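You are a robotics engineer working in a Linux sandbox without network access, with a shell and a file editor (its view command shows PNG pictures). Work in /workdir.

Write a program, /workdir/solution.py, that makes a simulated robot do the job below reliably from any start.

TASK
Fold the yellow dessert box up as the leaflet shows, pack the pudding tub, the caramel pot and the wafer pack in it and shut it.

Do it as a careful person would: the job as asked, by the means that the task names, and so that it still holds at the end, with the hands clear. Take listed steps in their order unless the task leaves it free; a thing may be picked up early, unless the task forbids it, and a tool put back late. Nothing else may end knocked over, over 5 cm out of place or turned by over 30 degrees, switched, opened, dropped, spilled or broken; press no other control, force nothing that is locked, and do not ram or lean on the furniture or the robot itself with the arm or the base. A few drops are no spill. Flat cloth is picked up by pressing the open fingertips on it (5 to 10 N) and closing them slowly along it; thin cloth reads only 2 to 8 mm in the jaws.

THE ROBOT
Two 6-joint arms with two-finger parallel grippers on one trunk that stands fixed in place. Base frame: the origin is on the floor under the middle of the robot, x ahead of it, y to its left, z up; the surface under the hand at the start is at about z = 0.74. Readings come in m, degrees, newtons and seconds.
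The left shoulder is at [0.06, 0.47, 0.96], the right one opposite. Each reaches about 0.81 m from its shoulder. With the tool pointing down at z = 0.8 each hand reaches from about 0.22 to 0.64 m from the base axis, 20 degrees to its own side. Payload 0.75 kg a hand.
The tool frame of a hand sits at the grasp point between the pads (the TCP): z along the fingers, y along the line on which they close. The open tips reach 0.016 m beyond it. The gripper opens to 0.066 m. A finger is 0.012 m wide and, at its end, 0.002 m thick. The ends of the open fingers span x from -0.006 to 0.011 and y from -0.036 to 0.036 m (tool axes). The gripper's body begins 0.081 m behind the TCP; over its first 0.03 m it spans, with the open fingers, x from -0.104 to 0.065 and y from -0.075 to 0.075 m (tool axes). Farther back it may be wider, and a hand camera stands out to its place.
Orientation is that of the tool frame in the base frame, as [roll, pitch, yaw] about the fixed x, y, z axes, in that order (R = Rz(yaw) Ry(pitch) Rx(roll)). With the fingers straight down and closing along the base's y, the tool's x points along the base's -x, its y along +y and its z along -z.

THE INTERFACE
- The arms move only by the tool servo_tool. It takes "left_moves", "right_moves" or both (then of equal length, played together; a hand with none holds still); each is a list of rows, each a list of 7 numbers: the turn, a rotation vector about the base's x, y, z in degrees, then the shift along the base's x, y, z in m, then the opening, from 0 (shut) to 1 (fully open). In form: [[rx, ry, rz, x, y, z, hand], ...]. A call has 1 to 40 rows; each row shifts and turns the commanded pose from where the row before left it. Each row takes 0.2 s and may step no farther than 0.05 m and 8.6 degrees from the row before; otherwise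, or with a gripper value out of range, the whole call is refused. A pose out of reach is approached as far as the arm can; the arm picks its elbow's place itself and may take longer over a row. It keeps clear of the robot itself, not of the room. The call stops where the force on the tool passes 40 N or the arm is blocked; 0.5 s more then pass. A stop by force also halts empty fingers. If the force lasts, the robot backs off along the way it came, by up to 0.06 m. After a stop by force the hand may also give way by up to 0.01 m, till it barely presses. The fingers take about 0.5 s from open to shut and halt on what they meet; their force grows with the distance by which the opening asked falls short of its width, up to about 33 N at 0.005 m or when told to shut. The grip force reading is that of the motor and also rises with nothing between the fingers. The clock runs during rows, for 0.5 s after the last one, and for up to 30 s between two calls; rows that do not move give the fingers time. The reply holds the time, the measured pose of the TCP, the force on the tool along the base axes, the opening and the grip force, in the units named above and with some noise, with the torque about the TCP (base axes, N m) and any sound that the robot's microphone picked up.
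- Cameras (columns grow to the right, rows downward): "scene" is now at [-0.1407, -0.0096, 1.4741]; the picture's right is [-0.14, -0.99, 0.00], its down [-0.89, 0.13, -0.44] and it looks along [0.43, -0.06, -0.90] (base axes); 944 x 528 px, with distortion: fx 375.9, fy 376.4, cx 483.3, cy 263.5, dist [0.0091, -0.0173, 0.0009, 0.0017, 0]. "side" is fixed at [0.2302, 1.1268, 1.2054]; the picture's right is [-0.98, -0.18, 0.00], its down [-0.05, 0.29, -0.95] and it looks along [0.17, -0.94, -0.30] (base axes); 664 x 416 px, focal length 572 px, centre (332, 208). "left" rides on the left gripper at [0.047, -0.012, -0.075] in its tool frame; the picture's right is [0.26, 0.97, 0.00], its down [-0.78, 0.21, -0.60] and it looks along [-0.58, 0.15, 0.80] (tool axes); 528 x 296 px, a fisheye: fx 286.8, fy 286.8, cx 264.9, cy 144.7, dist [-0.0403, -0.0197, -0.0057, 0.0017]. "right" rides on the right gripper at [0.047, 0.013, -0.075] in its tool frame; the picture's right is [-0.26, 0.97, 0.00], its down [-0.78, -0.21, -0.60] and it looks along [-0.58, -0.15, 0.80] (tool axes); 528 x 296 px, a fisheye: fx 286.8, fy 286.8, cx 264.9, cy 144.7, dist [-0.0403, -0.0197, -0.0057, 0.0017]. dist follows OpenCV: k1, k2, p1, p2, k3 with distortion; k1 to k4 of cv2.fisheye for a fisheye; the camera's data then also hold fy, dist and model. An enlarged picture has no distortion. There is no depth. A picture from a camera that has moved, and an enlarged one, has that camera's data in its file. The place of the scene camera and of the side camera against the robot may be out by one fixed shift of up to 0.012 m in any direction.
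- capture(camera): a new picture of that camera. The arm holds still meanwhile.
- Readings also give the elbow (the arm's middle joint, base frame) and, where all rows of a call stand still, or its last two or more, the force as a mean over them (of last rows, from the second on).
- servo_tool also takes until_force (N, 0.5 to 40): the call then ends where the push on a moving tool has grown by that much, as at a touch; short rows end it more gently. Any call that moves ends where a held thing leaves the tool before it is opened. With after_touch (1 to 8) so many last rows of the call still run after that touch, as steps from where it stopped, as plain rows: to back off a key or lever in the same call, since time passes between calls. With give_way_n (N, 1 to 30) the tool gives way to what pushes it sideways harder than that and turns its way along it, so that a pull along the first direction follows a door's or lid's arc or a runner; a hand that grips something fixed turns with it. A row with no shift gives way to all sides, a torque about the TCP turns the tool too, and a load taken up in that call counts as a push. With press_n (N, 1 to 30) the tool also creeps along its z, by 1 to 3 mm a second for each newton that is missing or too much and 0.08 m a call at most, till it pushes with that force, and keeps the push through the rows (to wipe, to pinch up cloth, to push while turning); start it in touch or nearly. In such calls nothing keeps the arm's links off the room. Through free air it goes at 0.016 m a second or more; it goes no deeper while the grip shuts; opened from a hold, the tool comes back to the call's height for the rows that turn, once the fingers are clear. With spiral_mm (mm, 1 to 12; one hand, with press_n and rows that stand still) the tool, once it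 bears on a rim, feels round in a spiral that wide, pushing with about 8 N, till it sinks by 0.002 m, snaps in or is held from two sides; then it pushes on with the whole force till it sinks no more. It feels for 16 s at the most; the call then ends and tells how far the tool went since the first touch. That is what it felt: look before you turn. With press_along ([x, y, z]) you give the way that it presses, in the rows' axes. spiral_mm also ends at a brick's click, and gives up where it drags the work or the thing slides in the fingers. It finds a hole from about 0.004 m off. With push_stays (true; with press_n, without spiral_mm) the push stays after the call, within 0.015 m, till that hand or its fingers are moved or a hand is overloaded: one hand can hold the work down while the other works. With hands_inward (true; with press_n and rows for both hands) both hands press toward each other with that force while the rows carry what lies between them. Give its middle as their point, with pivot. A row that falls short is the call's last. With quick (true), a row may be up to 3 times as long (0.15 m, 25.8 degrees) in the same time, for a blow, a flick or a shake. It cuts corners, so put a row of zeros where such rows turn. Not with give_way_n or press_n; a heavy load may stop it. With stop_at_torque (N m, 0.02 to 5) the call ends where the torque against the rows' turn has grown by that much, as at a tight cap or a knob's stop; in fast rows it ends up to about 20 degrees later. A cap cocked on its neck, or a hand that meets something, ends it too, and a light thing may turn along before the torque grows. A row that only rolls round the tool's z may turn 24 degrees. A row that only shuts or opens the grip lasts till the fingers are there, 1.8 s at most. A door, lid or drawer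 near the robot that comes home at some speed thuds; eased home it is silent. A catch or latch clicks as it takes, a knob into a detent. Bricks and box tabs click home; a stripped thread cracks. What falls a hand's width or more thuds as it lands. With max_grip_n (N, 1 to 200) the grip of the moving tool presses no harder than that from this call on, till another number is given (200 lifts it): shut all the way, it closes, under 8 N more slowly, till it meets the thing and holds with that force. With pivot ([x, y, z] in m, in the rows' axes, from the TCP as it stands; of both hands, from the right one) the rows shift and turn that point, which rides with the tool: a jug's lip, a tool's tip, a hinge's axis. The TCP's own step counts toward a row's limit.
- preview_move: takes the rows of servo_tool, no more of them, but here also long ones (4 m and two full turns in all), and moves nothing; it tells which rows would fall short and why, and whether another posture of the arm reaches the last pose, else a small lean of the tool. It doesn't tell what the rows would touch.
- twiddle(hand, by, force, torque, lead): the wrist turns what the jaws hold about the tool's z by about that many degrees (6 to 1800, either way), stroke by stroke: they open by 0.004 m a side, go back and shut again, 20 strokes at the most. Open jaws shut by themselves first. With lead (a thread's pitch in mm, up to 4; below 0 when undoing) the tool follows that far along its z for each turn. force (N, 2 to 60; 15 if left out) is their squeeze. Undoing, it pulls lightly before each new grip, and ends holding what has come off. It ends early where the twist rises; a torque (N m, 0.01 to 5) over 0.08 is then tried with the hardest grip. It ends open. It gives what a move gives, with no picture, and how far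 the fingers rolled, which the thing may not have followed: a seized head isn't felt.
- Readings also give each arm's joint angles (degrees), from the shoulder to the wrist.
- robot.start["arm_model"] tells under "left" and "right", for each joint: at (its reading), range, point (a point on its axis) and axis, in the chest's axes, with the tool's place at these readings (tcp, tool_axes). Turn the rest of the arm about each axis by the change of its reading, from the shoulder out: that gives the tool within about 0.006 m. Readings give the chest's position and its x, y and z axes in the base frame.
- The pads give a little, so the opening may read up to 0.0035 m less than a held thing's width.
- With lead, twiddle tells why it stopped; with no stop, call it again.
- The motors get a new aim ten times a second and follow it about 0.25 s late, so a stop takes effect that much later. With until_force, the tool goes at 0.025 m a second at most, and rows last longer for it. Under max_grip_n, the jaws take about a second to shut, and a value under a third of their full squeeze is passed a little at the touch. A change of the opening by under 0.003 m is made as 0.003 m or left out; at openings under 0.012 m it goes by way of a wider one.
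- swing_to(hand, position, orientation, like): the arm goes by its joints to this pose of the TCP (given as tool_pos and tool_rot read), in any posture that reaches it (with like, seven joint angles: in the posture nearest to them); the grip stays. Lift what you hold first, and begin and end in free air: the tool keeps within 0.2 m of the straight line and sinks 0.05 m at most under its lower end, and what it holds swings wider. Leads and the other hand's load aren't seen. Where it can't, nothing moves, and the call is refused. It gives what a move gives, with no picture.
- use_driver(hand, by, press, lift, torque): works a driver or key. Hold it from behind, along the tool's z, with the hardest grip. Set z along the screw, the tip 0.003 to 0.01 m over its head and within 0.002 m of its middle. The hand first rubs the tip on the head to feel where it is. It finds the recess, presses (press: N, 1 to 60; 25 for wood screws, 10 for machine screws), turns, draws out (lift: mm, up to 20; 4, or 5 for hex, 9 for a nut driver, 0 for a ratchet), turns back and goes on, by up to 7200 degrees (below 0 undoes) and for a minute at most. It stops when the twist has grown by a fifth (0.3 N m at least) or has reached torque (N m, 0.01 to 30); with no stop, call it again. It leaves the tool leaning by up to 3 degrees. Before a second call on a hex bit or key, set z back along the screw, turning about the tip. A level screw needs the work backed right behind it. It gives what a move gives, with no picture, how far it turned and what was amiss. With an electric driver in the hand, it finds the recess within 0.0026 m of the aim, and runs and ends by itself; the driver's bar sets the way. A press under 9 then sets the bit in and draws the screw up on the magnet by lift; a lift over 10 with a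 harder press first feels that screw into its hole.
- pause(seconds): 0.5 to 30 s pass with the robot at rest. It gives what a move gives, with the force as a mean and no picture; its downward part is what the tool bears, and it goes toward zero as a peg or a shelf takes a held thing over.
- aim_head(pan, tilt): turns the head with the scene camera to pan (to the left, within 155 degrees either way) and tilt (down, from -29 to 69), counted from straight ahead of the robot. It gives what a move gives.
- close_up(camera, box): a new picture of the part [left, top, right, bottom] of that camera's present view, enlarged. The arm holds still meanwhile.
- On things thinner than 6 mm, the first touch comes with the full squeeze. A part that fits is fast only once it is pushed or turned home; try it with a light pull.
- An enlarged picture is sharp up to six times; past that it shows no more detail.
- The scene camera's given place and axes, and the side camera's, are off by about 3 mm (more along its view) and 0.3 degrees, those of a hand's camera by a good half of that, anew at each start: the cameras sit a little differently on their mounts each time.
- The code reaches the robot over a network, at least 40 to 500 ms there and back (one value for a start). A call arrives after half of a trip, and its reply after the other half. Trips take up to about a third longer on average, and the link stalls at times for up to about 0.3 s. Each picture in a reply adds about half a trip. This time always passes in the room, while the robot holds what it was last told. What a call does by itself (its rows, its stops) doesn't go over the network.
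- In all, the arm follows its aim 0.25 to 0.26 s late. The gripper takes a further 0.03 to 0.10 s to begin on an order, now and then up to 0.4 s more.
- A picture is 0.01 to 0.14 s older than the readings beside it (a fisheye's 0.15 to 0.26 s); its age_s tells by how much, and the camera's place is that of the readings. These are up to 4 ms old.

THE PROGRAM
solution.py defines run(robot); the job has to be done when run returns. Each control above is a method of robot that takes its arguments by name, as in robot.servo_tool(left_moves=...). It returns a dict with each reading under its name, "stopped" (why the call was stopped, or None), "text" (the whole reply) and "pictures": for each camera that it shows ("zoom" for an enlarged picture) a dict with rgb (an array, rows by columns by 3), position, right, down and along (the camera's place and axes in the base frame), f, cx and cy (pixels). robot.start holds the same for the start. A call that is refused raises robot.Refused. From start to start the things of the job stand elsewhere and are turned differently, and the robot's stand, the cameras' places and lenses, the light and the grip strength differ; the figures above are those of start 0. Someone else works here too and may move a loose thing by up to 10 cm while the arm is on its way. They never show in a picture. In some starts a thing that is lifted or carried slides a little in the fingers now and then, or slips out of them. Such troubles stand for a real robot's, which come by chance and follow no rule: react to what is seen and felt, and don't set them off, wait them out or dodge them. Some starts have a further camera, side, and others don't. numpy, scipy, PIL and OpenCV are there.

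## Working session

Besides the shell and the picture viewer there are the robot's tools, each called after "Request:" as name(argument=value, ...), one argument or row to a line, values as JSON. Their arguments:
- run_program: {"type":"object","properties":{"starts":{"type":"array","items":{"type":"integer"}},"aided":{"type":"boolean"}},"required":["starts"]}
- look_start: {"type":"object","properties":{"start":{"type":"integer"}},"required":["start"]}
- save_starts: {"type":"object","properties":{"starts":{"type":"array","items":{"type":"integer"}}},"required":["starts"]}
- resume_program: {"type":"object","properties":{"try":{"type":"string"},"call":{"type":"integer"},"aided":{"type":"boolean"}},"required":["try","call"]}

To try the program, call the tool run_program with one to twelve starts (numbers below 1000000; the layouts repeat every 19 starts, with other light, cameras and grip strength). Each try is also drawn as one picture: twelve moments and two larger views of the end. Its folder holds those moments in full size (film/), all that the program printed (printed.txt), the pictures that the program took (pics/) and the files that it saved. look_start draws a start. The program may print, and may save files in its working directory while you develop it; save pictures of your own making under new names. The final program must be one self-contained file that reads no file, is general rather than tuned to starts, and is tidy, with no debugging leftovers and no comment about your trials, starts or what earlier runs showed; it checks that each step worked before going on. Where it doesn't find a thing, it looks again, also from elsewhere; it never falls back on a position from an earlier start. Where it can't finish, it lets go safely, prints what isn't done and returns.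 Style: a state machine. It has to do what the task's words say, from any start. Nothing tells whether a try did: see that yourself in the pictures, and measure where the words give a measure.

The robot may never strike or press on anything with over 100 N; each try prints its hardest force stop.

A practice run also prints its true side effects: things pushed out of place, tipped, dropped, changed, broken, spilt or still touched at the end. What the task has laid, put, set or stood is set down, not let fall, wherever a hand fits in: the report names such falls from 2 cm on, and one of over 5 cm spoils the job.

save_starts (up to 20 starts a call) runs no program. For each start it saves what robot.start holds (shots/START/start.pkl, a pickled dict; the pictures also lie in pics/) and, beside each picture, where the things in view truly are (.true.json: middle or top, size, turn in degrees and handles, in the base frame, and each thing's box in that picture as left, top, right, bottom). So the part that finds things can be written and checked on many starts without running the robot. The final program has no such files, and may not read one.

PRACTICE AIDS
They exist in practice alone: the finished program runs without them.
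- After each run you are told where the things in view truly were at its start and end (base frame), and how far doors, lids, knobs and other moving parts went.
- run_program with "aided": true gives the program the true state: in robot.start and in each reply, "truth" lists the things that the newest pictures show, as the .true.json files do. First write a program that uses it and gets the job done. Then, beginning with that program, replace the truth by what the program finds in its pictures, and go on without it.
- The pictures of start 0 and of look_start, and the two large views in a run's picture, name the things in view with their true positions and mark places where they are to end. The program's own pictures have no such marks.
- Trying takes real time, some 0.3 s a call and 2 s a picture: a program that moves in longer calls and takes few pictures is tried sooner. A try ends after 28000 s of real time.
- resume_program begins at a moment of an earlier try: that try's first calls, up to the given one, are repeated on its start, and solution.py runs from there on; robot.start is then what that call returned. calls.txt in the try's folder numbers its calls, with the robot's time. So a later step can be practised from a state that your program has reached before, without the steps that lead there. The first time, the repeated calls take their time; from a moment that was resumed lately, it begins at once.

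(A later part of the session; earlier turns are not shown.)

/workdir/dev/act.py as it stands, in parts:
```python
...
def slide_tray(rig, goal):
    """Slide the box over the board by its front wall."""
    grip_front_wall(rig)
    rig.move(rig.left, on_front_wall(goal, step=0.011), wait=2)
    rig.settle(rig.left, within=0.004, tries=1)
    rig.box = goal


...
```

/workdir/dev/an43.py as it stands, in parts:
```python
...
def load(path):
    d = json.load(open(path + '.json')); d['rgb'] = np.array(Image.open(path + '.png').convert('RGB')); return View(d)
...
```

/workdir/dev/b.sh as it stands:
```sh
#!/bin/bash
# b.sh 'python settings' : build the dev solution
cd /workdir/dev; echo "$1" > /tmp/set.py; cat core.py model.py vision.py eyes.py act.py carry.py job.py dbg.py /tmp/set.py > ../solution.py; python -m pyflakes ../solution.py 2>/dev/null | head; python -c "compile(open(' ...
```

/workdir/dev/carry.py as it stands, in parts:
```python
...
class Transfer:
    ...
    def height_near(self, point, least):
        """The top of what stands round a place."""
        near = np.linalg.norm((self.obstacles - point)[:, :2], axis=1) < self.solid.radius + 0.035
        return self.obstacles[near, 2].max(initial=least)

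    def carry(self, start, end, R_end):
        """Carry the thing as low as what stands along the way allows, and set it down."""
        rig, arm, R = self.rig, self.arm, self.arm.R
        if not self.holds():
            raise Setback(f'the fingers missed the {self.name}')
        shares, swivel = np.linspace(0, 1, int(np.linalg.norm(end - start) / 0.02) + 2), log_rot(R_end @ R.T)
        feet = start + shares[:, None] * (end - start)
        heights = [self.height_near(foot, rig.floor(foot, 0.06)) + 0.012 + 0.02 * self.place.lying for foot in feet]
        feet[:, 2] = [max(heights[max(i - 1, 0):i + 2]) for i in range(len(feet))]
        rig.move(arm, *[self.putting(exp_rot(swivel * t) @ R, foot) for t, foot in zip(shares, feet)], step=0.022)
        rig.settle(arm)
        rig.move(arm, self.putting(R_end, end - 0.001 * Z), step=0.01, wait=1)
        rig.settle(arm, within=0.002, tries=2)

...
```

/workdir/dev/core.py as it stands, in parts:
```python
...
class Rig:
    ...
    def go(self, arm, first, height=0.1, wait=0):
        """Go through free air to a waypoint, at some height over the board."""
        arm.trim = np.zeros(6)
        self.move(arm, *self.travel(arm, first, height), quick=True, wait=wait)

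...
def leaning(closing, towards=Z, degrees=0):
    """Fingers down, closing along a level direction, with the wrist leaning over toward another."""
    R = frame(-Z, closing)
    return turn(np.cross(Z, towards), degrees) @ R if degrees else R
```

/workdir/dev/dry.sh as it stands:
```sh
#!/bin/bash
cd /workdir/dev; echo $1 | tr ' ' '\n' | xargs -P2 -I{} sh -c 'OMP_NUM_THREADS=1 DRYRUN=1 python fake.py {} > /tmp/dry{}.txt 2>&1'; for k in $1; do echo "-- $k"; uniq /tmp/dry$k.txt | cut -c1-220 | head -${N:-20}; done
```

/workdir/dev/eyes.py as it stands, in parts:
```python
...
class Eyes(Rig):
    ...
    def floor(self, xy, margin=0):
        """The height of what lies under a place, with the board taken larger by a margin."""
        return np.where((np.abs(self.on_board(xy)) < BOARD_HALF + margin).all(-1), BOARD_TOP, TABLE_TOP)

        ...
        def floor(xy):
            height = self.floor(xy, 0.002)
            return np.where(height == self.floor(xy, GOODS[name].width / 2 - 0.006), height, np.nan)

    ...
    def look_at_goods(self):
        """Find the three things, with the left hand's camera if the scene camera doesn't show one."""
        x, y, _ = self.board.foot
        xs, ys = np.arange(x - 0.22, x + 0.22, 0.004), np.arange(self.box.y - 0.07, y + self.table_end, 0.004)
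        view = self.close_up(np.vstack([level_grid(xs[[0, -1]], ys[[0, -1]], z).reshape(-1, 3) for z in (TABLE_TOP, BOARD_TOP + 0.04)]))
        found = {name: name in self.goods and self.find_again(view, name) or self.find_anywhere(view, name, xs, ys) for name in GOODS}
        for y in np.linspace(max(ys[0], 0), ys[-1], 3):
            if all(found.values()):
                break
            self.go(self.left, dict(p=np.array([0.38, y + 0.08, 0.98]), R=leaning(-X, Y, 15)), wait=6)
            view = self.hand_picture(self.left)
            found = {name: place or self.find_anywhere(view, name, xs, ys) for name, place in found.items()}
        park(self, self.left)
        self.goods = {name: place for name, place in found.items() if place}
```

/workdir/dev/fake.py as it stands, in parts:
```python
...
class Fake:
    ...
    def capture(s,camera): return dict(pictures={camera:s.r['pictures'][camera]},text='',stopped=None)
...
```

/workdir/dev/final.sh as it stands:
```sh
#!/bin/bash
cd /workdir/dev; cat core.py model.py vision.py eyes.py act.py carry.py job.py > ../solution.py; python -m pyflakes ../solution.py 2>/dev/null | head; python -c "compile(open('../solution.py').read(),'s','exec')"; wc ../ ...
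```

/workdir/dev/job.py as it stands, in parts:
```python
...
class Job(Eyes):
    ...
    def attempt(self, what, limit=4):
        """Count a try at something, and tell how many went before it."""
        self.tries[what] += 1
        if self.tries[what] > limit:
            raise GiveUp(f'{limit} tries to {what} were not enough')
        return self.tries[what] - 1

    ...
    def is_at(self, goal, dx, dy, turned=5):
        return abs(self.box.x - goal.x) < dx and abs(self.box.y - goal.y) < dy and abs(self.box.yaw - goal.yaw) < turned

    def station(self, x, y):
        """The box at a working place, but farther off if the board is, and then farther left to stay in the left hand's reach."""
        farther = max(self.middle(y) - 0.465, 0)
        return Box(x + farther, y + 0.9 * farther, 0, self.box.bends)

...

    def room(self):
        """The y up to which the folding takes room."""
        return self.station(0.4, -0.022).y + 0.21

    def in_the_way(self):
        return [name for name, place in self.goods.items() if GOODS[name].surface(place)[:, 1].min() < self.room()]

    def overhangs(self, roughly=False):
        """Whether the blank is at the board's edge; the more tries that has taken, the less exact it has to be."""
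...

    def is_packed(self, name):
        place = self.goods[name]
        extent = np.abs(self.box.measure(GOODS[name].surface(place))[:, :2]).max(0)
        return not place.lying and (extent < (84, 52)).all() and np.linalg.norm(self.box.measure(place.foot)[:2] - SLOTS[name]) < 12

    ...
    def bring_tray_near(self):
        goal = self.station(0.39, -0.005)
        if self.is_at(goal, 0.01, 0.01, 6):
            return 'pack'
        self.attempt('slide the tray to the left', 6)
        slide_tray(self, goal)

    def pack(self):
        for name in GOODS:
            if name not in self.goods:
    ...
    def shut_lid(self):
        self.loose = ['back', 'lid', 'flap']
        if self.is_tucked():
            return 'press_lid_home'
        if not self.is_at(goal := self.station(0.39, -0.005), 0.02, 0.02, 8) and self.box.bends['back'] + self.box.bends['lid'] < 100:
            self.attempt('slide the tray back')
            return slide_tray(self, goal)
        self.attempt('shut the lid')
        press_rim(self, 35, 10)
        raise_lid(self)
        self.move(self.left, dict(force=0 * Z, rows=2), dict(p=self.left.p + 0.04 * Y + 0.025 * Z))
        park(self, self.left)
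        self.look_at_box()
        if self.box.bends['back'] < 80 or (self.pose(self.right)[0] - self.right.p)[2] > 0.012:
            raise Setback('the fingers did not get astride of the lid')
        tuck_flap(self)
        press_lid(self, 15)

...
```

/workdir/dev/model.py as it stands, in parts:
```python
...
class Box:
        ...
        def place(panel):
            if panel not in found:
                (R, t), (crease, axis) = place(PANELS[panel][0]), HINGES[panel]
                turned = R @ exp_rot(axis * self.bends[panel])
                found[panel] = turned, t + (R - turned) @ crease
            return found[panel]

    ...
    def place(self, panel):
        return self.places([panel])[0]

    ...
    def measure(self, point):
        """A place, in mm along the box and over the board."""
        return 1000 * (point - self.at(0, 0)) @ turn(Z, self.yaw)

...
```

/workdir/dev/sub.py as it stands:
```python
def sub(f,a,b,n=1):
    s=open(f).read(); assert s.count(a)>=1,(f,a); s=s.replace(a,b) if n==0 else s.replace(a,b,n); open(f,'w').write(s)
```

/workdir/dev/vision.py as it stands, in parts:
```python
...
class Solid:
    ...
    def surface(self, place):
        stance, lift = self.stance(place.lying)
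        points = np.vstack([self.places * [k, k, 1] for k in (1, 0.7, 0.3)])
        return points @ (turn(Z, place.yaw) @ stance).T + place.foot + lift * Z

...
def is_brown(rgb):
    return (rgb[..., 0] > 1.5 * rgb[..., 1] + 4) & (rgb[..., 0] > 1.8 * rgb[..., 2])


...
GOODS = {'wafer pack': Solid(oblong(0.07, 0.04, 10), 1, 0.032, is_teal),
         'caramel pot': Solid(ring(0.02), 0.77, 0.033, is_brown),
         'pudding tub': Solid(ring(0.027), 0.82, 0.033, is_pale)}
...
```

View /tmp/m.png

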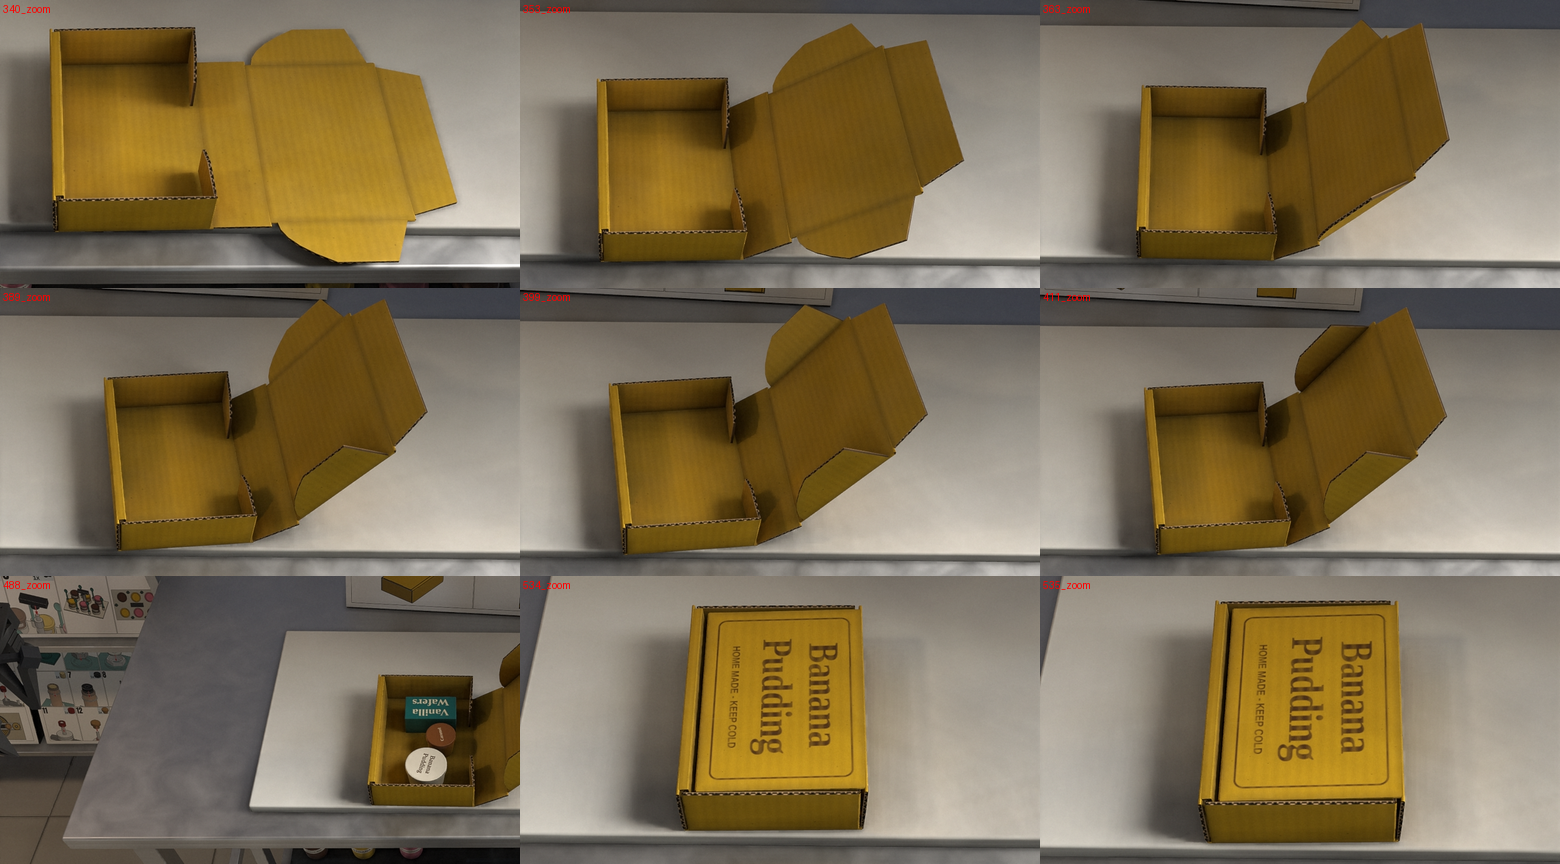

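```bash
cd /workdir/dev; cat sub.py; cat > /tmp/e.py <<'EOF'
from sub import sub
sub('vision.py', """    return (rgb[..., 0] > 1.5 * rgb[..., 1] + 4) & (rgb[..., 0] > 1.8 * rgb[..., 2])
""", """    return (2 * rgb[..., 1] < rgb[..., 0] + rgb[..., 2]) & (rgb[..., 0] > 1.6 * rgb[..., 2] + 4)
""")
sub('eyes.py', """        for y in np.linspace(max(ys[0], 0), ys[-1], 3):
            if all(found.values()):
                break
            self.go(self.left, dict(p=np.array([0.38, y + 0.08, 0.98]), R=leaning(-X, Y, 15)), wait=6)
""", """        for y in np.linspace(max(self.box.y + 0.05, 0), ys[-1] - 0.05, 3):
            if all(found.values()):
                break
            self.go(self.left, dict(p=np.array([0.4, y, 0.97]), R=leaning(-X, Y, 37)), wait=6)
""")
sub('carry.py', '''        """Carry the thing as low as what stands along the way allows, and set it down."""''',
 '''        """Carry the thing low, but so high over what stands in the way that it may slip a little, and set it down."""''')
sub('carry.py', """        heights = [self.height_near(foot, rig.floor(foot, 0.06)) + 0.012 + 0.02 * self.place.lying for foot in feet]
""", """        heights = [self.height_near(foot, rig.floor(foot, 0.06) - 0.01) + (0.04 if self.place.lying else 0.03) for foot in feet]
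""")
sub('job.py', """    def in_the_way(self):
        return [name for name, place in self.goods.items() if GOODS[name].surface(place)[:, 1].min() < self.room()]
""", """    def in_the_way(self):
        return [name for name, place in self.goods.items()
                if GOODS[name].surface(place)[:, 1].min() < self.room() and not self.is_in_tray(place)]
""")
sub('job.py', """    def is_packed(self, name):
""", """    def is_in_tray(self, place):
        return self.box.bends['rim'] > 45 and (np.abs(self.box.measure(place.foot)[:2]) < (90, 66)).all()

    def is_packed(self, name):
""")
sub('job.py', """    def room(self):
""", """    def packing_station(self):
        \"\"\"The tray at the place where the left hand reaches all of its inside.\"\"\"
        return self.station(0.39, -0.005)

    def room(self):
""")
sub('job.py', """        goal = self.station(0.39, -0.005)
        if self.is_at(goal, 0.01, 0.01, 6):
            return 'pack'
        self.attempt('slide the tray to the left', 6)
        slide_tray(self, goal)

    def pack(self):
""", """        if self.is_at(self.packing_station(), 0.01, 0.01, 6):
            return 'pack'
        self.attempt('slide the tray to the left', 9)
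        slide_tray(self, self.packing_station())

    def pack(self):
        if not self.is_at(self.packing_station(), 0.018, 0.018, 8):
            return 'bring_tray_near'
""")
sub('job.py', """        if not self.is_at(goal := self.station(0.39, -0.005), 0.02, 0.02, 8) and self.box.bends['back'] + self.box.bends['lid'] < 100:
            self.attempt('slide the tray back')
            return slide_tray(self, goal)
""", """        if not self.is_at(self.packing_station(), 0.02, 0.02, 8) and self.box.bends['back'] + self.box.bends['lid'] < 100:
            self.attempt('slide the tray back')
            return slide_tray(self, self.packing_station())
""")
EOF
PYTHONPATH=. python /tmp/e.py; cat dbg.py | head -150; sed -n 1,200p fake.py
```

```text
def sub(f,a,b,n=1):
    s=open(f).read(); assert s.count(a)>=1,(f,a); s=s.replace(a,b) if n==0 else s.replace(a,b,n); open(f,'w').write(s)


import pickle, os, time, sys
np.set_printoptions(precision=1, suppress=True, linewidth=200)
DRY=bool(os.environ.get('DRYRUN')); WATCH=(); STOP=None; RESUME=None; CAM='scene'; AID=False; FRESH=True; MAXTRY=99; CHUNK=99; CALLS=(); SIDE=None; CROP={'roll_front_wall':(-100,100,15,130),'raise_back_wall':(-130,130,-285,-40)}
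SH={'right side':'Sn','left side':'Sf','right front ear':'FEn','left front ear':'FEf','right back ear':'BEn','left back ear':'BEf','front wall':'F','wall top':'T','inner wall':'I','back wall':'B','lid':'L','lid flap':'Fl','right lid wing':'Wn','left lid wing':'Wf'}
PN={'Sn':('side',-1),'Sf':('side',1),'FEn':('front ear',-1),'FEf':('front ear',1),'BEn':('back ear',-1),'BEf':('back ear',1),'F':'front','T':'rim','I':'inner','B':'back','L':'lid','Fl':'flap','Wn':('wing',-1),'Wf':('wing',1)}
NP={v:k for k,v in PN.items()}
def truth(r): return {t['name'].replace('yellow dessert box ',''):t for t in r.get('truth',[])}
def LOG(*a):
    with open('log.txt','a') as f: print(*a,file=f)
def packview(v): return dict(v.__dict__,rgb=cv2.imencode('.png',np.uint8(v.rgb))[1])
def _grid(x,y,z,h=0.006):
    g=np.stack(np.meshgrid(*[np.linspace(a,b,int((b-a)/h)+2) for a,b in(x,y,z)],indexing='ij'),-1); m=np.ones(g.shape[:3],bool); m[1:-1,1:-1,1:-1]=0; return g[m]
BODY=np.vstack([_grid(*b) for b in(((-.03,.035),(-.075,.075),(-.102,-.081)),((-.03,.03),(-.03,.03),(-.24,-.1)),((-.104,-.03),(-.024,.024),(-.15,-.095)),((.035,.065),(-.03,.03),(-.1,-.066)))])
def fingers(gap,d0=0):
    P=[]
    for d in np.arange(d0,0.097,0.005):
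        w=0.0055+min(d*.34,.0215)-.007*(d>.072); t=0.002+min(d*.37,.019)
        for x in np.linspace(-w,w,5):
            for y in(0,t/2,t): P+=[(0.0025+x,s*(gap/2+y),0.016-d) for s in(1,-1)]
    return np.array(P)
def cloud(arm,q,gap,d0=0):
    p,R,pts,_=arm.chain.links(q); fa=[]
    for a,b in((pts[2],pts[4]),):
        d=unit(b-a); e=unit(np.cross(d,Z)); f=np.cross(d,e)
        fa+=[a+(b-a)*t+0.032*(np.cos(k)*e+np.sin(k)*f) for t in np.linspace(0,1.08,30) for k in np.arange(12)*np.pi/6]
    return np.vstack([BODY@R.T+p,fa]),fingers(gap,d0)@R.T+p
_PC={}; SIGNS=np.array(list(itertools.product((-1,1),repeat=6))); PHMAX=float(os.environ.get("PH",30))
def boxcloud(box):
    out=[];nm=[]
    for k,(_,_,_,poly) in PANELS.items():
        if k not in _PC:
            poly=np.array(poly,np.float32); g=_grid(*zip(poly.min(0),poly.max(0)),(0,0.1),4); g=g[g[:,2]==0]; _PC[k]=np.array([p for p in g if cv2.pointPolygonTest(poly,(float(p[0]),float(p[1])),True)>=-.5])/1000
        R,t=box.place(k); out.append(_PC[k]@R.T+t); nm+=[k]*len(_PC[k])
    return np.vstack(out),nm

_aims=Arm.aims
def _aims2(a,states): a.path=states; return _aims(a,states)
Arm.aims=_aims2; Arm.path=None
class Dev(Job):
    side_ok=True
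    def __init__(s,robot):
        s.robot=robot; RESUME or super().__init__(robot); s.n=0; s.T={}; s.seen={}; s.worst={}; s.last=None; s.inwatch=False; s.t0=time.time(); s.T.update(truth(robot.start)); s.bias=np.zeros(2)
        if RESUME:
            ds=[]
            for run,n in RESUME:
                with open(f'/workdir/runs/{run}/snap.pkl','rb') as f:
                    while (d:=pickle.load(f))['n']!=n: pass
                ds.append(d)
            if DRY: d=next(d for d,(run,n) in zip(ds,RESUME) if run.endswith('start'+sys.argv[1]))
            else: d=min(ds,key=lambda d:np.abs(np.subtract(d['reading']['left_joint angles']+d['reading']['right_joint angles']+[d['reading']['time']],robot.start['left_joint angles']+robot.start['right_joint angles']+[robot.start['time']])).sum())
            d['tries']=collections.Counter() if FRESH else d['tries']
            def obj(c,d): o=c.__new__(c); o.__dict__.update(d); return o
            s.__dict__.update(d); s.box=Box(**d['box']); s.calibration=obj(Calibration,d['calibration']); s.scene=obj(View,d['scene'])
            s.board=Place(*d['board']); s.goods={k:Place(*v) for k,v in d['goods'].items()}
            for h in('left','right'): a=obj(Arm,d[h]); a.chain=obj(Chain,a.chain); a.nominal=obj(Chain,a.nominal); setattr(s,h,a)
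            s.pics={k:dict(v,rgb=np.zeros((296,528,3))) for k,v in d['pics'].items()}; robot.start['pictures']=dict(robot.start.get('pictures') or {},**s.pics); s.t0=time.time()
        else: s.pics={k:dict(v,rgb=None) for k,v in robot.start['pictures'].items() if k!='scene'}
    def snap(s):
        if not s.board: return
        d={k:v for k,v in s.__dict__.items() if k not in('robot','last')}; d['reading']={k:v for k,v in s.reading.items() if k!='pictures'}
        d.update(box=s.box.__dict__,calibration=s.calibration.__dict__,scene=dict(s.scene.__dict__,rgb=None),board=tuple(s.board),goods={k:tuple(v) for k,v in s.goods.items()})
        for a in s.left,s.right: d[a.name]=dict(a.__dict__,path=None,chain=a.chain.__dict__,nominal=a.nominal.__dict__)
        with open('snap.pkl','ab') as f: pickle.dump(d,f)
    def call(s,tool,**k):
        s.n+=1; r=super().call(tool,**k)
        if r.get('pictures') and 'truth' in r: s.seen=truth(r); s.T.update(s.seen)
        if s.state in CALLS and tool=='servo_tool':
            for a in s.left,s.right:
                if a.name+'_moves' in k:
                    q=s.joints(a)-a.offset; qt=a.nominal.solve(*a.told,q)[0]
                    LOG(f'     c{s.n}',a.name[0],len(k[a.name+'_moves']),np.degrees(q).round().astype(int),'told-q',np.degrees(qt-q),'F',np.round(r[a.name+'_contact_force']).astype(int),[l[:200] for l in r['text'].split('\n') if not re.match(r'(left_|right_|time|chest|head)',l)][:3])
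        for h in re.findall(r'heard: (.*)',r['text']): LOG('   ~',s.n,h[:100])
        if r['stopped'] or 'out of reach' in r['text']:
            LOG('   !',s.n,(r['stopped'] or [l for l in r['text'].split('\n') if 'out of reach' in l][0][:300]).split(';')[0].split('(the read')[0].replace('the force on the tool passed its limit at','').replace('stopped in ',''),*[s.err(a) for a in(s.left,s.right) if not a.parked and 'left the' not in str(r['stopped'])])
            if 'left the' not in str(r['stopped']):
                for l in r['text'].split('\n'):
                    if re.search('back|touch|block',l): LOG('    ',l[:330])
        return r
    def truebox(s):
        b=s.seen.get('yellow dessert box')
        return b and Box(*b['centre'][:2],b['yaw']%360-180,{k:np.nan for k in HINGES}|{PN[SH[k]]:t['now'] for k,t in s.seen.items() if k in SH and 'now' in t})
    def withdraw(s):
        super().withdraw(); s.snap()
    def step(s):
        if s.state==STOP: s.state='done'; return
        st=s.state; super().step()
        if DRY:
            w=[f'{a}:{k}={v[0]*1000:.0f}{v[1]}' for (a,k),v in s.worst.items() if v[0]<(0.008 if k in('hand','deck','reach') else 0.004)]
            if w: print('HIT',st,' '.join(w))
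            s.worst={}
    def attempt(s,what,limit=4):
        k=super().attempt(what,min(limit,MAXTRY+2*what.startswith(('slide','fold wing','clear')))); k and LOG('>',what,k); return k
    def close_up(s,*a,**k): s.last=super().close_up(*a,**k); return s.last
    def look_at_box(s):
        if DRY: return
        guess=s.box; n=s.n; t=time.process_time()
        try: super().look_at_box()
        finally:
            b=s.box; tb=s.truebox(); f=lambda k:f'{NP[k]}={b.bends[k]:.0f}'+(f'/{tb.bends[k]:.0f}' if tb and abs(tb.bends[k]-b.bends[k])>3 else '')
            LOG(f'[{n}] {s.state} {b.x:.3f} {b.y:.3f} {b.yaw:.1f}',f'd{np.array([b.x-tb.x,b.y-tb.y])*1000-s.bias}' if tb and np.abs(np.array([b.x-tb.x,b.y-tb.y])*1000-s.bias).max()>2 else '',*map(f,s.loose),*[f'({NP[k]}{v:.0f})' for k,v in tb.bends.items() if k not in s.loose and abs(v-b.bends[k])>13] if tb else '')
            with open('looks.pkl','ab') as f: pickle.dump(('box',n,s.state,packview(s.last),guess.__dict__,list(s.loose),tb and tb.__dict__,s.bias,s.seen),f)
    def tell(s,k,p):
        t=s.seen.get(k); return f'{k[:3]}({p.foot[0]:.3f},{p.foot[1]:.3f}{",L" if p.lying else ""}) s{p.score:.2f}'+(f' d{(p.foot[:2]-t["centre"][:2])*1000-s.bias}' if t else '')
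    def look_at_goods(s):
        if DRY:
            if not s.goods: s.goods={k:Place(np.r_[t['centre'][:2],t['foot_top_z'][0]],90 if t['tilt']>45 else t['yaw'],t['tilt']>45,1) for k,t in s.T.items() if k in GOODS}
            return
        old={k:p.foot for k,p in s.goods.items()}; super().look_at_goods()
        new=[s.tell(k,p) for k,p in s.goods.items() if k not in old or np.linalg.norm(p.foot-old[k])>0.002 or s.state=='pack']+[k+' MISSING' for k in GOODS if k not in s.goods]
        if new:
            LOG('    ',*new)
            with open('looks.pkl','ab') as f: pickle.dump(('goods',s.n,s.state,packview(s.last),s.box.__dict__,tuple(s.board),s.table_end,s.bias,s.seen),f)
    def find_again(s,view,name,*a):
        if DRY: return s.goods[name]
        p=super().find_again(view,name,*a)
        if view.fisheye:
            LOG('     hand:',p and f'{s.tell(name,p)} moved{(p.foot-s.goods[name].foot)[:2]*1000}')
            with open('looks.pkl','ab') as f: pickle.dump(('hand',s.n,name,packview(view),tuple(s.goods[name]),s.bias,s.seen),f)
        return p
    def search_blank(s):
        if not DRY: return super().search_blank()
        b=s.T['yellow dessert box']; s.box=Box(*b['centre'][:2],b['yaw']%360-180); s.scene=View(s.robot.start['pictures']['scene'])
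    def calibrate(s):
        if DRY: return
        super().calibrate(); b=s.T.get('yellow dessert box'); c=s.calibration
        if b: s.bias=(np.array([s.box.x,s.box.y])-b['centre'][:2])*1000
        LOG('   cal bias',s.bias)
    def look_at_board(s):
        if DRY: t=s.T['white prep board']; s.board=Place(np.r_[t['centre'][:2],TABLE_TOP],t['yaw']+90,False,1); s.table_end=0.57; return
        super().look_at_board(); t=s.seen.get('white prep board'); LOG(f'   board {s.board.foot[:2]*1000} {s.board.yaw:.1f} s{s.board.score:.2f} end {s.table_end:.3f}',(s.board.foot[:2]-t['centre'][:2])*1000-s.bias if t else '')
    def err(s,a):
        p,R=s.pose(a); r=s.reading
        return f"{a.name[0]}@{s.box.measure(a.p+a.R@tip()).round().astype(int)} e{np.round((p-a.p)*1000).astype(int)} F{np.round(r[a.name+'_contact_force']).astype(int)} g{1000*s.gap(a):.1f}"
    def play(s,aims,wait=0,**o):
        n=max(map(len,aims.values()))
        if s.state in WATCH and not o.get('quick') and n>CHUNK and not DRY:
            for i in range(0,n,CHUNK):
                for a in aims: a.q,a.p,a.R,a.force,a.gap=a.path[min(i+CHUNK,len(a.path))-1] if a.path and len(aims[a])>1 else (a.q,a.p,a.R,a.force,a.gap)
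                s.play({a:v[i:i+CHUNK] or v[-1:] for a,v in aims.items()},wait if i+CHUNK>=n else 0,**o)
            return
        super().play(aims,wait,**o)
        if DRY:
            for a in aims:
                if len(aims[a])>1: s.check(a)
        elif s.state in WATCH and not o.get('quick') and max(map(len,aims.values()))>1:
            c=CROP.get(s.state); Eyes.close_up(s,np.array([s.box.at(u,v,h) for u in c[:2] for v in c[2:] for h in(0,70)]) if c else s.box.corners()); tb=s.truebox()
            if SIDE and s.side_ok:
                try: s.robot.close_up(camera='side',box=SIDE); s.n+=1
"""dry run: python fake.py START [run n]"""
import sys,os,pickle,json,runpy,numpy as np
from scipy.spatial.transform import Rotation as Rot
st=int(sys.argv[1]); os.makedirs(f'/tmp/fake{st}',exist_ok=True); os.chdir(f'/tmp/fake{st}')
[os.remove(f) for f in('snap.pkl','log.txt') if os.path.exists(f)]
M=runpy.run_path('/workdir/solution.py')
class Refused(Exception): pass
class Fake:
    Refused=Refused
    def __init__(s):
        s.start=pickle.load(open(f'/workdir/shots/{st}/start.pkl','rb')); T={}; s.Refused=Refused
        for c in('scene','side','left','right'):
            T.update({t['name']:t for t in json.load(open(f'/workdir/shots/{st}/pics/000_{c}.true.json'))['things']})
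        s.start['truth']=list(T.values()); s.r=dict(s.start); s.ch={h:M['Chain'](s.start,h) for h in('left','right')}
        s.q={h:c.home.copy() for h,c in s.ch.items()}; s.cmd={h:c.pose(c.home+c.give(c.home,np.zeros(3))) for h,c in s.ch.items()}; s.t=0
        if M['RESUME']:
            s.full=s.start; s.start={k:v for k,v in s.start.items() if k not in('arm_model','pictures')}; b=M['Dev'](s)
            for a in(b.left,b.right): s.q[a.name]=a.q-a.offset; s.cmd[a.name]=a.told
    def put(s,h):
        c=s.ch[h]; s.q[h],e=c.solve(*s.cmd[h],s.q[h]); q=s.q[h]-c.give(s.q[h],np.zeros(3)); p,R=c.pose(q)
        s.r.update({h+'_tool_pos':p.tolist(),h+'_tool_rot':Rot.from_matrix(R).as_euler('xyz',degrees=True).tolist(),h+'_joint angles':np.insert(np.degrees(q),2,0).tolist()}); return e
    def rep(s,**k): return dict(s.r,**dict(dict(pictures={},text='',stopped=None),**k))
    def swing_to(s,hand,position,orientation,like):
        s.q[hand]=np.radians(np.delete(like,2)); s.cmd[hand]=(np.array(position),Rot.from_euler('xyz',orientation,degrees=True).as_matrix()); s.put(hand); return s.rep()
    def servo_tool(s,**k):
        for h in('left','right'):
            for r in k.get(h+'_moves',[]):
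                m=3 if k.get('quick') else 1; assert np.linalg.norm(r[:3])<8.6*m and np.linalg.norm(r[3:6])<0.05*m and 0<=r[6]<=1,r
                p,R=s.cmd[h]; s.cmd[h]=(p+r[3:6],Rot.from_rotvec(r[:3],degrees=True).as_matrix()@R); e=s.put(h); s.r[h+'_opening']=r[6]*.066
                if e>0.002: print('FAKE: reach',h,round(e,4),np.round(np.degrees(s.q[h])))
        return s.rep()
    def close_up(s,camera,box): return dict(pictures={'zoom':s.r['pictures']['scene']},text='',stopped=None)
    def capture(s,camera): return dict(pictures={camera:s.r['pictures'][camera]},text='',stopped=None)
    def pause(s,seconds): return s.rep()
    def aim_head(s,pan,tilt): return s.rep()
M['run'](Fake())
```

```bash
cd /workdir/dev; sed -n 150,175p dbg.py; ./b.sh "pass"; time N=22 PH=45 ./dry.sh "18 14 7 3"
```

```text
                try: s.robot.close_up(camera='side',box=SIDE); s.n+=1
                except s.robot.Refused: s.side_ok=False; s.n+=1
            LOG(f'   .{s.n}',*[s.err(a) for a in(s.left,s.right) if not a.parked],f'box {tb.x:.3f} {tb.y:.3f} {tb.yaw:.0f}' if tb else '',*[f'{NP[k]}{v:.0f}' for k,v in tb.bends.items() if k in s.loose and v==v] if tb else '')
    def check(s,arm):
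        o=s.left if arm is s.right else s.right; O=cKDTree(np.vstack(cloud(o,o.q,o.gap))); BC=None
        if s.box: bc,nm=boxcloud(s.box); BC=cKDTree(bc)
        else: return
        G={k:cKDTree(GOODS[k].surface(p)) for k,p in s.goods.items() if not(arm.load or s.state in('pack','clear_space'))}
        for q,p,R,f,g in arm.path:
            body,fi=cloud(arm,q,g,0.06); al=np.vstack([body,fingers(g)@R.T+p]); d,i=BC.query(np.vstack([body,fi]),distance_upper_bound=0.02); j=d.argmin()
            vals={'hand':O.query(al,distance_upper_bound=0.02)[0].min(),'board':body[:,2].min()-BOARD_TOP-0.01,'deck':np.maximum(al[:,0]-0.19,al[:,2]-0.833).min(),
                  'reach':arm.chain.slack(p,R)+0.003,'lim':np.degrees(np.minimum(q-arm.chain.limits[:,0],arm.chain.limits[:,1]-q)[[0,1,3,4,5]].min())/1000,'wrist':np.degrees(q[4])/1000-0.015}
            _,_,pts,ax=arm.chain.links(q); J=np.vstack([cross(ax,p-pts).T,ax.T]); A=np.linalg.inv(J.T)[:3]*(FRICTION*STIFFNESS)
            ph=np.linalg.norm(SIGNS@A.T+f,axis=1).max(); vals['FORCE']=(PHMAX-ph)/1000+0.004
            if os.environ.get('TRACE')==s.state: print(s.n,arm.name[0],np.degrees(q).round(),'slack %.0f ph %.0f'%(1000*arm.chain.slack(p,R),ph),s.box.measure(p).round())
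            for k,t in G.items(): vals[k[:3]]=t.query(al,distance_upper_bound=0.02)[0].min()-0.004
            if d[j]<1: vals[NP.get(nm[i[j]],'base')]=d[j]
            for k,v in vals.items():
                key=(arm.name[0],k); s.worst[key]=min(s.worst.get(key,(1,)),(v,'@%d,%d,%d'%tuple(s.box.measure(p))))
if DRY: lid_is_flush=lambda *a:True; Eyes.close_up=lambda *a,**k:None; Transfer.holds=lambda s:True; Rig.gap=lambda s,a:max(a.gap,0.009)
def run(robot):
    j=Dev(robot); j.work(); LOG('END',j.state,j.n,round(time.time()-j.t0)); print(j.state,j.n,{k:v for k,v in j.tries.items() if v>1})
-- 18
HIT prime_side l:FORCE=1@-62,34,153
HIT fold_sides r:hand=8@-31,-39,43
HIT fold_wings l:FORCE=2@0,-3,16
HIT fold_wings l:FORCE=2@0,-3,16 r:Fl=0@-72,-153,107
HIT fold_wings l:FORCE=2@0,-3,16
HIT fold_wings l:FORCE=2@0,-3,16 r:Fl=0@79,-156,103
HIT shut_lid r:Fl=0@2,-80,64 r:L=0@2,-85,68 l:Fl=1@0,57,72
The box is folded, packed and shut.
done 423 {'clear space': 3, 'seat the tabs': 2, 'fold wing -1': 2, 'fold wing 1': 2}
-- 14
HIT fold_wings l:FORCE=3@0,-3,16
HIT fold_wings l:FORCE=3@0,-3,16 r:Fl=0@-72,-153,107
HIT fold_wings l:FORCE=3@0,-3,16
HIT fold_wings l:FORCE=3@0,-3,16 r:Fl=0@79,-156,103
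HIT shut_lid r:Fl=0@2,-87,75 r:L=0@2,-84,67 l:Fl=1@0,57,72
The box is folded, packed and shut.
done 424 {'clear space': 3, 'seat the tabs': 2, 'fold wing -1': 2, 'fold wing 1': 2}
-- 7
HIT prime_side l:deck=-4@-119,29,12
HIT prime_side l:deck=4@-137,29,57
HIT fold_sides r:deck=-2@-118,-37,13
HIT fold_wings l:FORCE=3@0,-3,16
HIT fold_wings l:FORCE=3@0,-3,16 r:Fl=0@-72,-153,107
HIT fold_wings l:FORCE=3@0,-3,16
HIT fold_wings l:FORCE=3@0,-3,16 r:Fl=0@79,-156,103
HIT shut_lid r:Fl=0@2,-87,75 r:L=0@2,-84,67 l:Fl=1@0,57,72
The box is folded, packed and shut.
done 424 {'clear space': 3, 'seat the tabs': 2, 'fold wing -1': 2, 'fold wing 1': 2}
-- 3
HIT prime_side l:deck=3@-120,29,12
HIT fold_sides r:deck=6@-118,-37,14
HIT fold_wings l:FORCE=3@0,-3,16
HIT fold_wings l:FORCE=3@0,-3,16 r:Fl=0@-72,-153,107
HIT fold_wings l:FORCE=3@0,-3,16
HIT fold_wings l:FORCE=3@0,-3,16 r:Fl=0@79,-156,103
HIT shut_lid r:Fl=0@2,-87,75 r:L=0@2,-84,67 l:Fl=1@0,57,72
The box is folded, packed and shut.
done 381 {'seat the tabs': 2, 'fold wing -1': 2, 'fold wing 1': 2}
real	0m37.486s
user	1m12.829s
sys	0m0.265s
```

```bash
cd /workdir/dev; OMP_NUM_THREADS=1 DRYRUN=1 TRACE=fold_wings PH=45 python fake.py 18 | grep " r \[" | awk 'NR%3==0' | sed -n 28,75p; python - <<'EOF'
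import pickle,numpy as np
s=pickle.load(open('/workdir/shots/18/start.pkl','rb')); print(s['arm_model']['right']['range'])
EOF
grep -h "out of reach" ../runs/07[6-9]*/log.txt ../runs/080*/log.txt | cut -c1-330 | head
```

```text
271 r [  4. -15. 126.   0.  69.  94.] slack 264 ph 15 [-101. -381.  200.]
271 r [  1. -14. 132.  24.  67.  89.] slack 291 ph 15 [-120. -321.  182.]
271 r [ -2. -12. 138.  48.  65.  84.] slack 321 ph 16 [-116. -275.  189.]
271 r [ -1.  -8. 143.  68.  59.  75.] slack 351 ph 16 [-100. -248.  178.]
272 r [  0.  -6. 144.  70.  58.  74.] slack 354 ph 16 [-100. -242.  171.]
272 r [  4.  -2. 145.  76.  54.  68.] slack 362 ph 17 [-100. -226.  149.]
272 r [  5.  -0. 145.  79.  53.  66.] slack 364 ph 17 [-100. -221.  142.]
272 r [  9.   3. 146.  84.  50.  61.] slack 367 ph 17 [ -99. -207.  126.]
272 r [ 12.   7. 145.  90.  48.  56.] slack 368 ph 17 [ -99. -194.  110.]
272 r [ 15.  12. 145.  97.  47.  51.] slack 366 ph 17 [ -98. -180.   93.]
273 r [ 20.  10. 143.  96.  43.  57.] slack 355 ph 16 [ -93. -164.   97.]
273 r [ 23.   8. 140.  91.  39.  65.] slack 341 ph 16 [ -87. -151.  108.]
273 r [ 25.   7. 138.  88.  35.  76.] slack 335 ph 16 [ -83. -148.  110.]
273 r [ 26.   6. 137.  81.  32.  92.] slack 327 ph 16 [ -80. -146.  111.]
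273 r [ 27.   6. 135.  75.  31. 104.] slack 320 ph 16 [ -78. -146.  112.]
274 r [ 28.   6. 134.  69.  31. 117.] slack 312 ph 15 [ -76. -146.  112.]
274 r [ 28.   6. 132.  63.  31. 129.] slack 303 ph 15 [ -74. -147.  112.]
274 r [ 28.   7. 130.  56.  33. 142.] slack 293 ph 15 [ -71. -148.  111.]
274 r [ 28.   8. 127.  51.  36. 155.] slack 281 ph 15 [ -69. -150.  110.]
274 r [ 27.  10. 125.  48.  39. 166.] slack 271 ph 15 [ -69. -152.  109.]
276 r [ 26.   9. 127.  50.  39. 162.] slack 277 ph 15 [ -70. -153.  108.]
276 r [ 26.   8. 129.  56.  36. 149.] slack 290 ph 15 [ -72. -153.  108.]
276 r [ 26.   8. 132.  63.  34. 135.] slack 302 ph 15 [ -74. -153.  107.]
276 r [ 25.   7. 134.  69.  33. 123.] slack 313 ph 15 [ -77. -155.  105.]
276 r [ 25.   7. 136.  76.  33. 111.] slack 323 ph 16 [ -80. -157.  104.]
276 r [ 24.   7. 138.  82.  34. 100.] slack 332 ph 16 [ -83. -159.  102.]
276 r [ 23.   8. 140.  88.  36.  88.] slack 341 ph 16 [ -85. -160.  101.]
276 r [ 22.   9. 141.  92.  38.  77.] slack 349 ph 16 [ -88. -162.   99.]
276 r [ 19.   4. 142.  86.  40.  83.] slack 351 ph 16 [ -89. -176.  116.]
276 r [ 16.   0. 142.  79.  42.  88.] slack 351 ph 16 [ -91. -191.  133.]
276 r [ 12.  -4. 142.  73.  45.  93.] slack 349 ph 16 [ -92. -205.  149.]
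276 r [  9.  -7. 142.  68.  48.  97.] slack 346 ph 16 [ -94. -219.  166.]
276 r [  6. -11. 141.  63.  52. 101.] slack 340 ph 16 [ -95. -234.  183.]
277 r [  6. -11. 141.  63.  52. 101.] slack 340 ph 16 [ -95. -234.  183.]
277 r [ -3. -17. 139.  56.  62. 105.] slack 330 ph 16 [-103. -266.  213.]
278 r [ -1. -16. 136.  42.  64. 102.] slack 311 ph 16 [-113. -284.  202.]
278 r [  2. -16. 130.  21.  67.  98.] slack 284 ph 15 [-115. -327.  195.]
278 r [  4. -15. 125.   0.  70.  94.] slack 259 ph 15 [-101. -381.  208.]
283 r [  5. -10. 121.   4.  69.  84.] slack 244 ph 15 [ -78. -365.  203.]
283 r [  6.   2. 107.  15.  70.  55.] slack 187 ph 15 [ -10. -316.  209.]
283 r [ 7. 15. 93. 27. 72. 25.] slack 137 ph 17 [  56. -265.  208.]
283 r [ 8. 27. 79. 39. 73. -4.] slack 93 ph 19 [ 114. -215.  200.]
284 r [10. 31. 82. 41. 66. -8.] slack 106 ph 18 [ 114. -198.  149.]
284 r [12. 33. 83. 42. 63. -8.] slack 109 ph 18 [ 113. -183.  129.]
284 r [14. 36. 83. 43. 60. -9.] slack 110 ph 18 [ 113. -168.  109.]
285 r [14. 36. 83. 43. 60. -9.] slack 110 ph 18 [ 113. -168.  109.]
285 r [ 17.  35.  81.  37.  60. -22.] slack 102 ph 19 [ 111. -155.  118.]
285 r [ 20.  34.  79.  31.  61. -35.] slack 96 ph 19 [ 107. -141.  124.]
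[[-175.0, 175.0], [-104.0, 70.0], [0.0, 0.0], [2.0, 178.0], [-175.0, 175.0], [-105.0, 126.0], [-175.0, 175.0]]
```

```bash
cd /workdir; cat > solution.py <<'EOF'
def run(robot):
    print(robot.start['text'][:1500])
    robot.capture(camera='scene')
    try:
        robot.capture(camera='side')
    except Exception as e:
        print(e)
EOF
```

```text
(no output)
```

Request:
resume_program(
  try="081_start113",
  call=321,
)

```text
start 113: the program ran to its end; ended at 871 s after 2 calls; force stops 0; side effects: gift box is still touched; gift box lid is still touched; gift box flap is still touched; gift box right dust is still touched; picture: runs/086_start113/film.png
truly, at the start (base frame, m): yellow dessert box middle [0.493, -0.149, 0.757], turned 179.0 degrees; pudding tub middle [0.417, 0.075, 0.772], turned 164.0 degrees; yellow dessert box inside top [0.493, -0.151, 0.759], turned 179.0 degrees; caramel pot middle [0.411, 0.222, 0.772], turned 12.0 degrees; wafer pack middle [0.488, 0.105, 0.772], turned 97.0 degrees; yellow dessert box right side middle [0.378, -0.147, 0.757], turned to 0.0 degrees (shut 90.0, open 0.0); yellow dessert box right back ear middle [0.376, -0.237, 0.757], turned to 0.0 degrees (shut 90.0, open 0.0); yellow dessert box right front ear middle [0.379, -0.055, 0.757], turned to -0.0 degrees (shut 90.0, open 0.0); white prep board middle [0.493, -0.151, 0.748], turned -91.0 degrees; yellow dessert box right lid wing middle [0.386, -0.326, 0.757], turned to 0.0 degrees (shut 90.0, open 0.0); yellow dessert box front wall middle [0.495, -0.058, 0.757], turned to -0.0 degrees (shut 90.0, open 0.0); yellow dessert box back wall middle [0.492, -0.24, 0.757], turned to -0.0 degrees (shut 90.0, open 0.0);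 yellow dessert box wall top middle [0.495, -0.031, 0.757], turned to -0.0 degrees (shut 90.0, open 0.0); yellow dessert box inner wall middle [0.495, -0.004, 0.757], turned to 0.0 degrees (shut 90.0, open 0.0); yellow dessert box lid middle [0.491, -0.325, 0.757], turned to 0.0 degrees (shut 90.0, open 0.0); yellow dessert box left side middle [0.609, -0.151, 0.757], turned to 0.0 degrees (shut 90.0, open 0.0)
truly, at the end (base frame, m): yellow dessert box middle [0.421, -0.054, 0.757], turned 180.0 degrees; pudding tub middle [0.372, 0.384, 0.756], turned 165.0 degrees; yellow dessert box inside top [0.421, -0.055, 0.759], turned 180.0 degrees; caramel pot middle [0.411, 0.305, 0.756], turned 11.0 degrees; wafer pack middle [0.511, 0.305, 0.756], turned 96.0 degrees; yellow dessert box right lid wing middle [0.35, -0.188, 0.842], turned to 170.9 degrees (shut 90.0, open 0.0); yellow dessert box inner wall middle [0.421, 0.006, 0.782], turned to 94.0 degrees (shut 90.0, open 0.0); yellow dessert box front wall middle [0.421, 0.013, 0.782], turned to 89.4 degrees (shut 90.0, open 0.0); yellow dessert box wall top middle [0.421, 0.01, 0.806], turned to 85.1 degrees (shut 90.0, open 0.0); yellow dessert box back wall middle [0.42, -0.141, 0.771], turned to 33.4 degrees (shut 90.0, open 0.0); yellow dessert box lid middle [0.419, -0.19, 0.838], turned to 28.2 degrees (shut 90.0, open 0.0); yellow dessert box right back ear middle [0.355, -0.115, 0.782], turned to 93.1 degrees (shut 90.0, open 0.0); yellow dessert box left back ear middle [0.485, -0.116, 0.782], turned to 93.4 degrees (shut 90.0, open 0.0); yellow dessert box right side middle [0.329, -0.053, 0.782], turned to 89.0 degrees (shut 90.0, open 0.0); yellow dessert box right front ear middle [0.358, 0.01,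 0.782], turned to 89.6 degrees (shut 90.0, open 0.0); yellow dessert box left side middle [0.512, -0.055, 0.782], turned to 89.0 degrees (shut 90.0, open 0.0)
truly, parts that move: yellow dessert box right side turns from 90 (shut) to 0 (open) degrees: 0 at the start, -0.4 to 146.7 on the way, 89 at the end; yellow dessert box right back ear turns from 90 (shut) to 0 (open) degrees: 0 at the start, -27.6 to 170.3 on the way, 93.1 at the end; yellow dessert box right front ear turns from 90 (shut) to 0 (open) degrees: -0 at the start, -27.6 to 140.4 on the way, 89.6 at the end; yellow dessert box right lid wing turns from 90 (shut) to 0 (open) degrees: 0 at the start, -1.9 to 172 on the way, 170.9 at the end; yellow dessert box front wall turns from 90 (shut) to 0 (open) degrees: -0 at the start, -0 to 90.7 on the way, 89.4 at the end; yellow dessert box back wall turns from 90 (shut) to 0 (open) degrees: -0 at the start, -3.3 to 85 on the way, 33.4 at the end; yellow dessert box wall top turns from 90 (shut) to 0 (open) degrees: -0 at the start, -0 to 96.5 on the way, 85.1 at the end; yellow dessert box inner wall turns from 90 (shut) to 0 (open) degrees: 0 at the start, 0 to 108.5 on the way, 94 at the end
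time: 869.2
left_tool_pos: [0.4208, -0.057, 0.7778]
left_tool_rot: [-178.4, -19.6, -92.4]
left_contact_force: [5.8, -12.2, 24.4]
left_ft_torque: [-0.29, 0.78, 0.26]
left_opening: 0.0595
left_grip_force: 0.1
left_joint angles: [52.1, 62.5, 0.0, 43.0, 13.2, 58.9, 134.7]
left_elbow: [0.2399, 0.238, 1.046]
right_tool_pos: [0.342, -0.2017, 0.8637]
right_tool_rot: [-152.0, -4.1, 4.6]
right_contact_force: [-10.8, -3.5, 1.9]
right_ft_torque: [-0.06, -0.5, -0.38]
right_opening: 0.005
right_grip_force: 18.6
right_joint angles: [32.1, 9.7, 0.0, 123.7, 40.5, 36.5, 175.5]
right_elbow: [0.1519, -0.4121, 1.2458]
right hand out of reach, approached as far as the arm can: row 14 (row 14: joint 6 at its end (1 is at the shoulder); short by 0.003 m and 1.0 degrees)
right joints allow a turn about the tool's z of: [0.0, -350.0]
chest position: [-0.0005, 0.0001, 0.96]
chest axes: [[1.0, 0.0, 0.0005], [0.0, 1.0, 0.0001], [-0.0005, -0.0001, 1.0]]
head pan, tilt: [0.1, 54.1]
```

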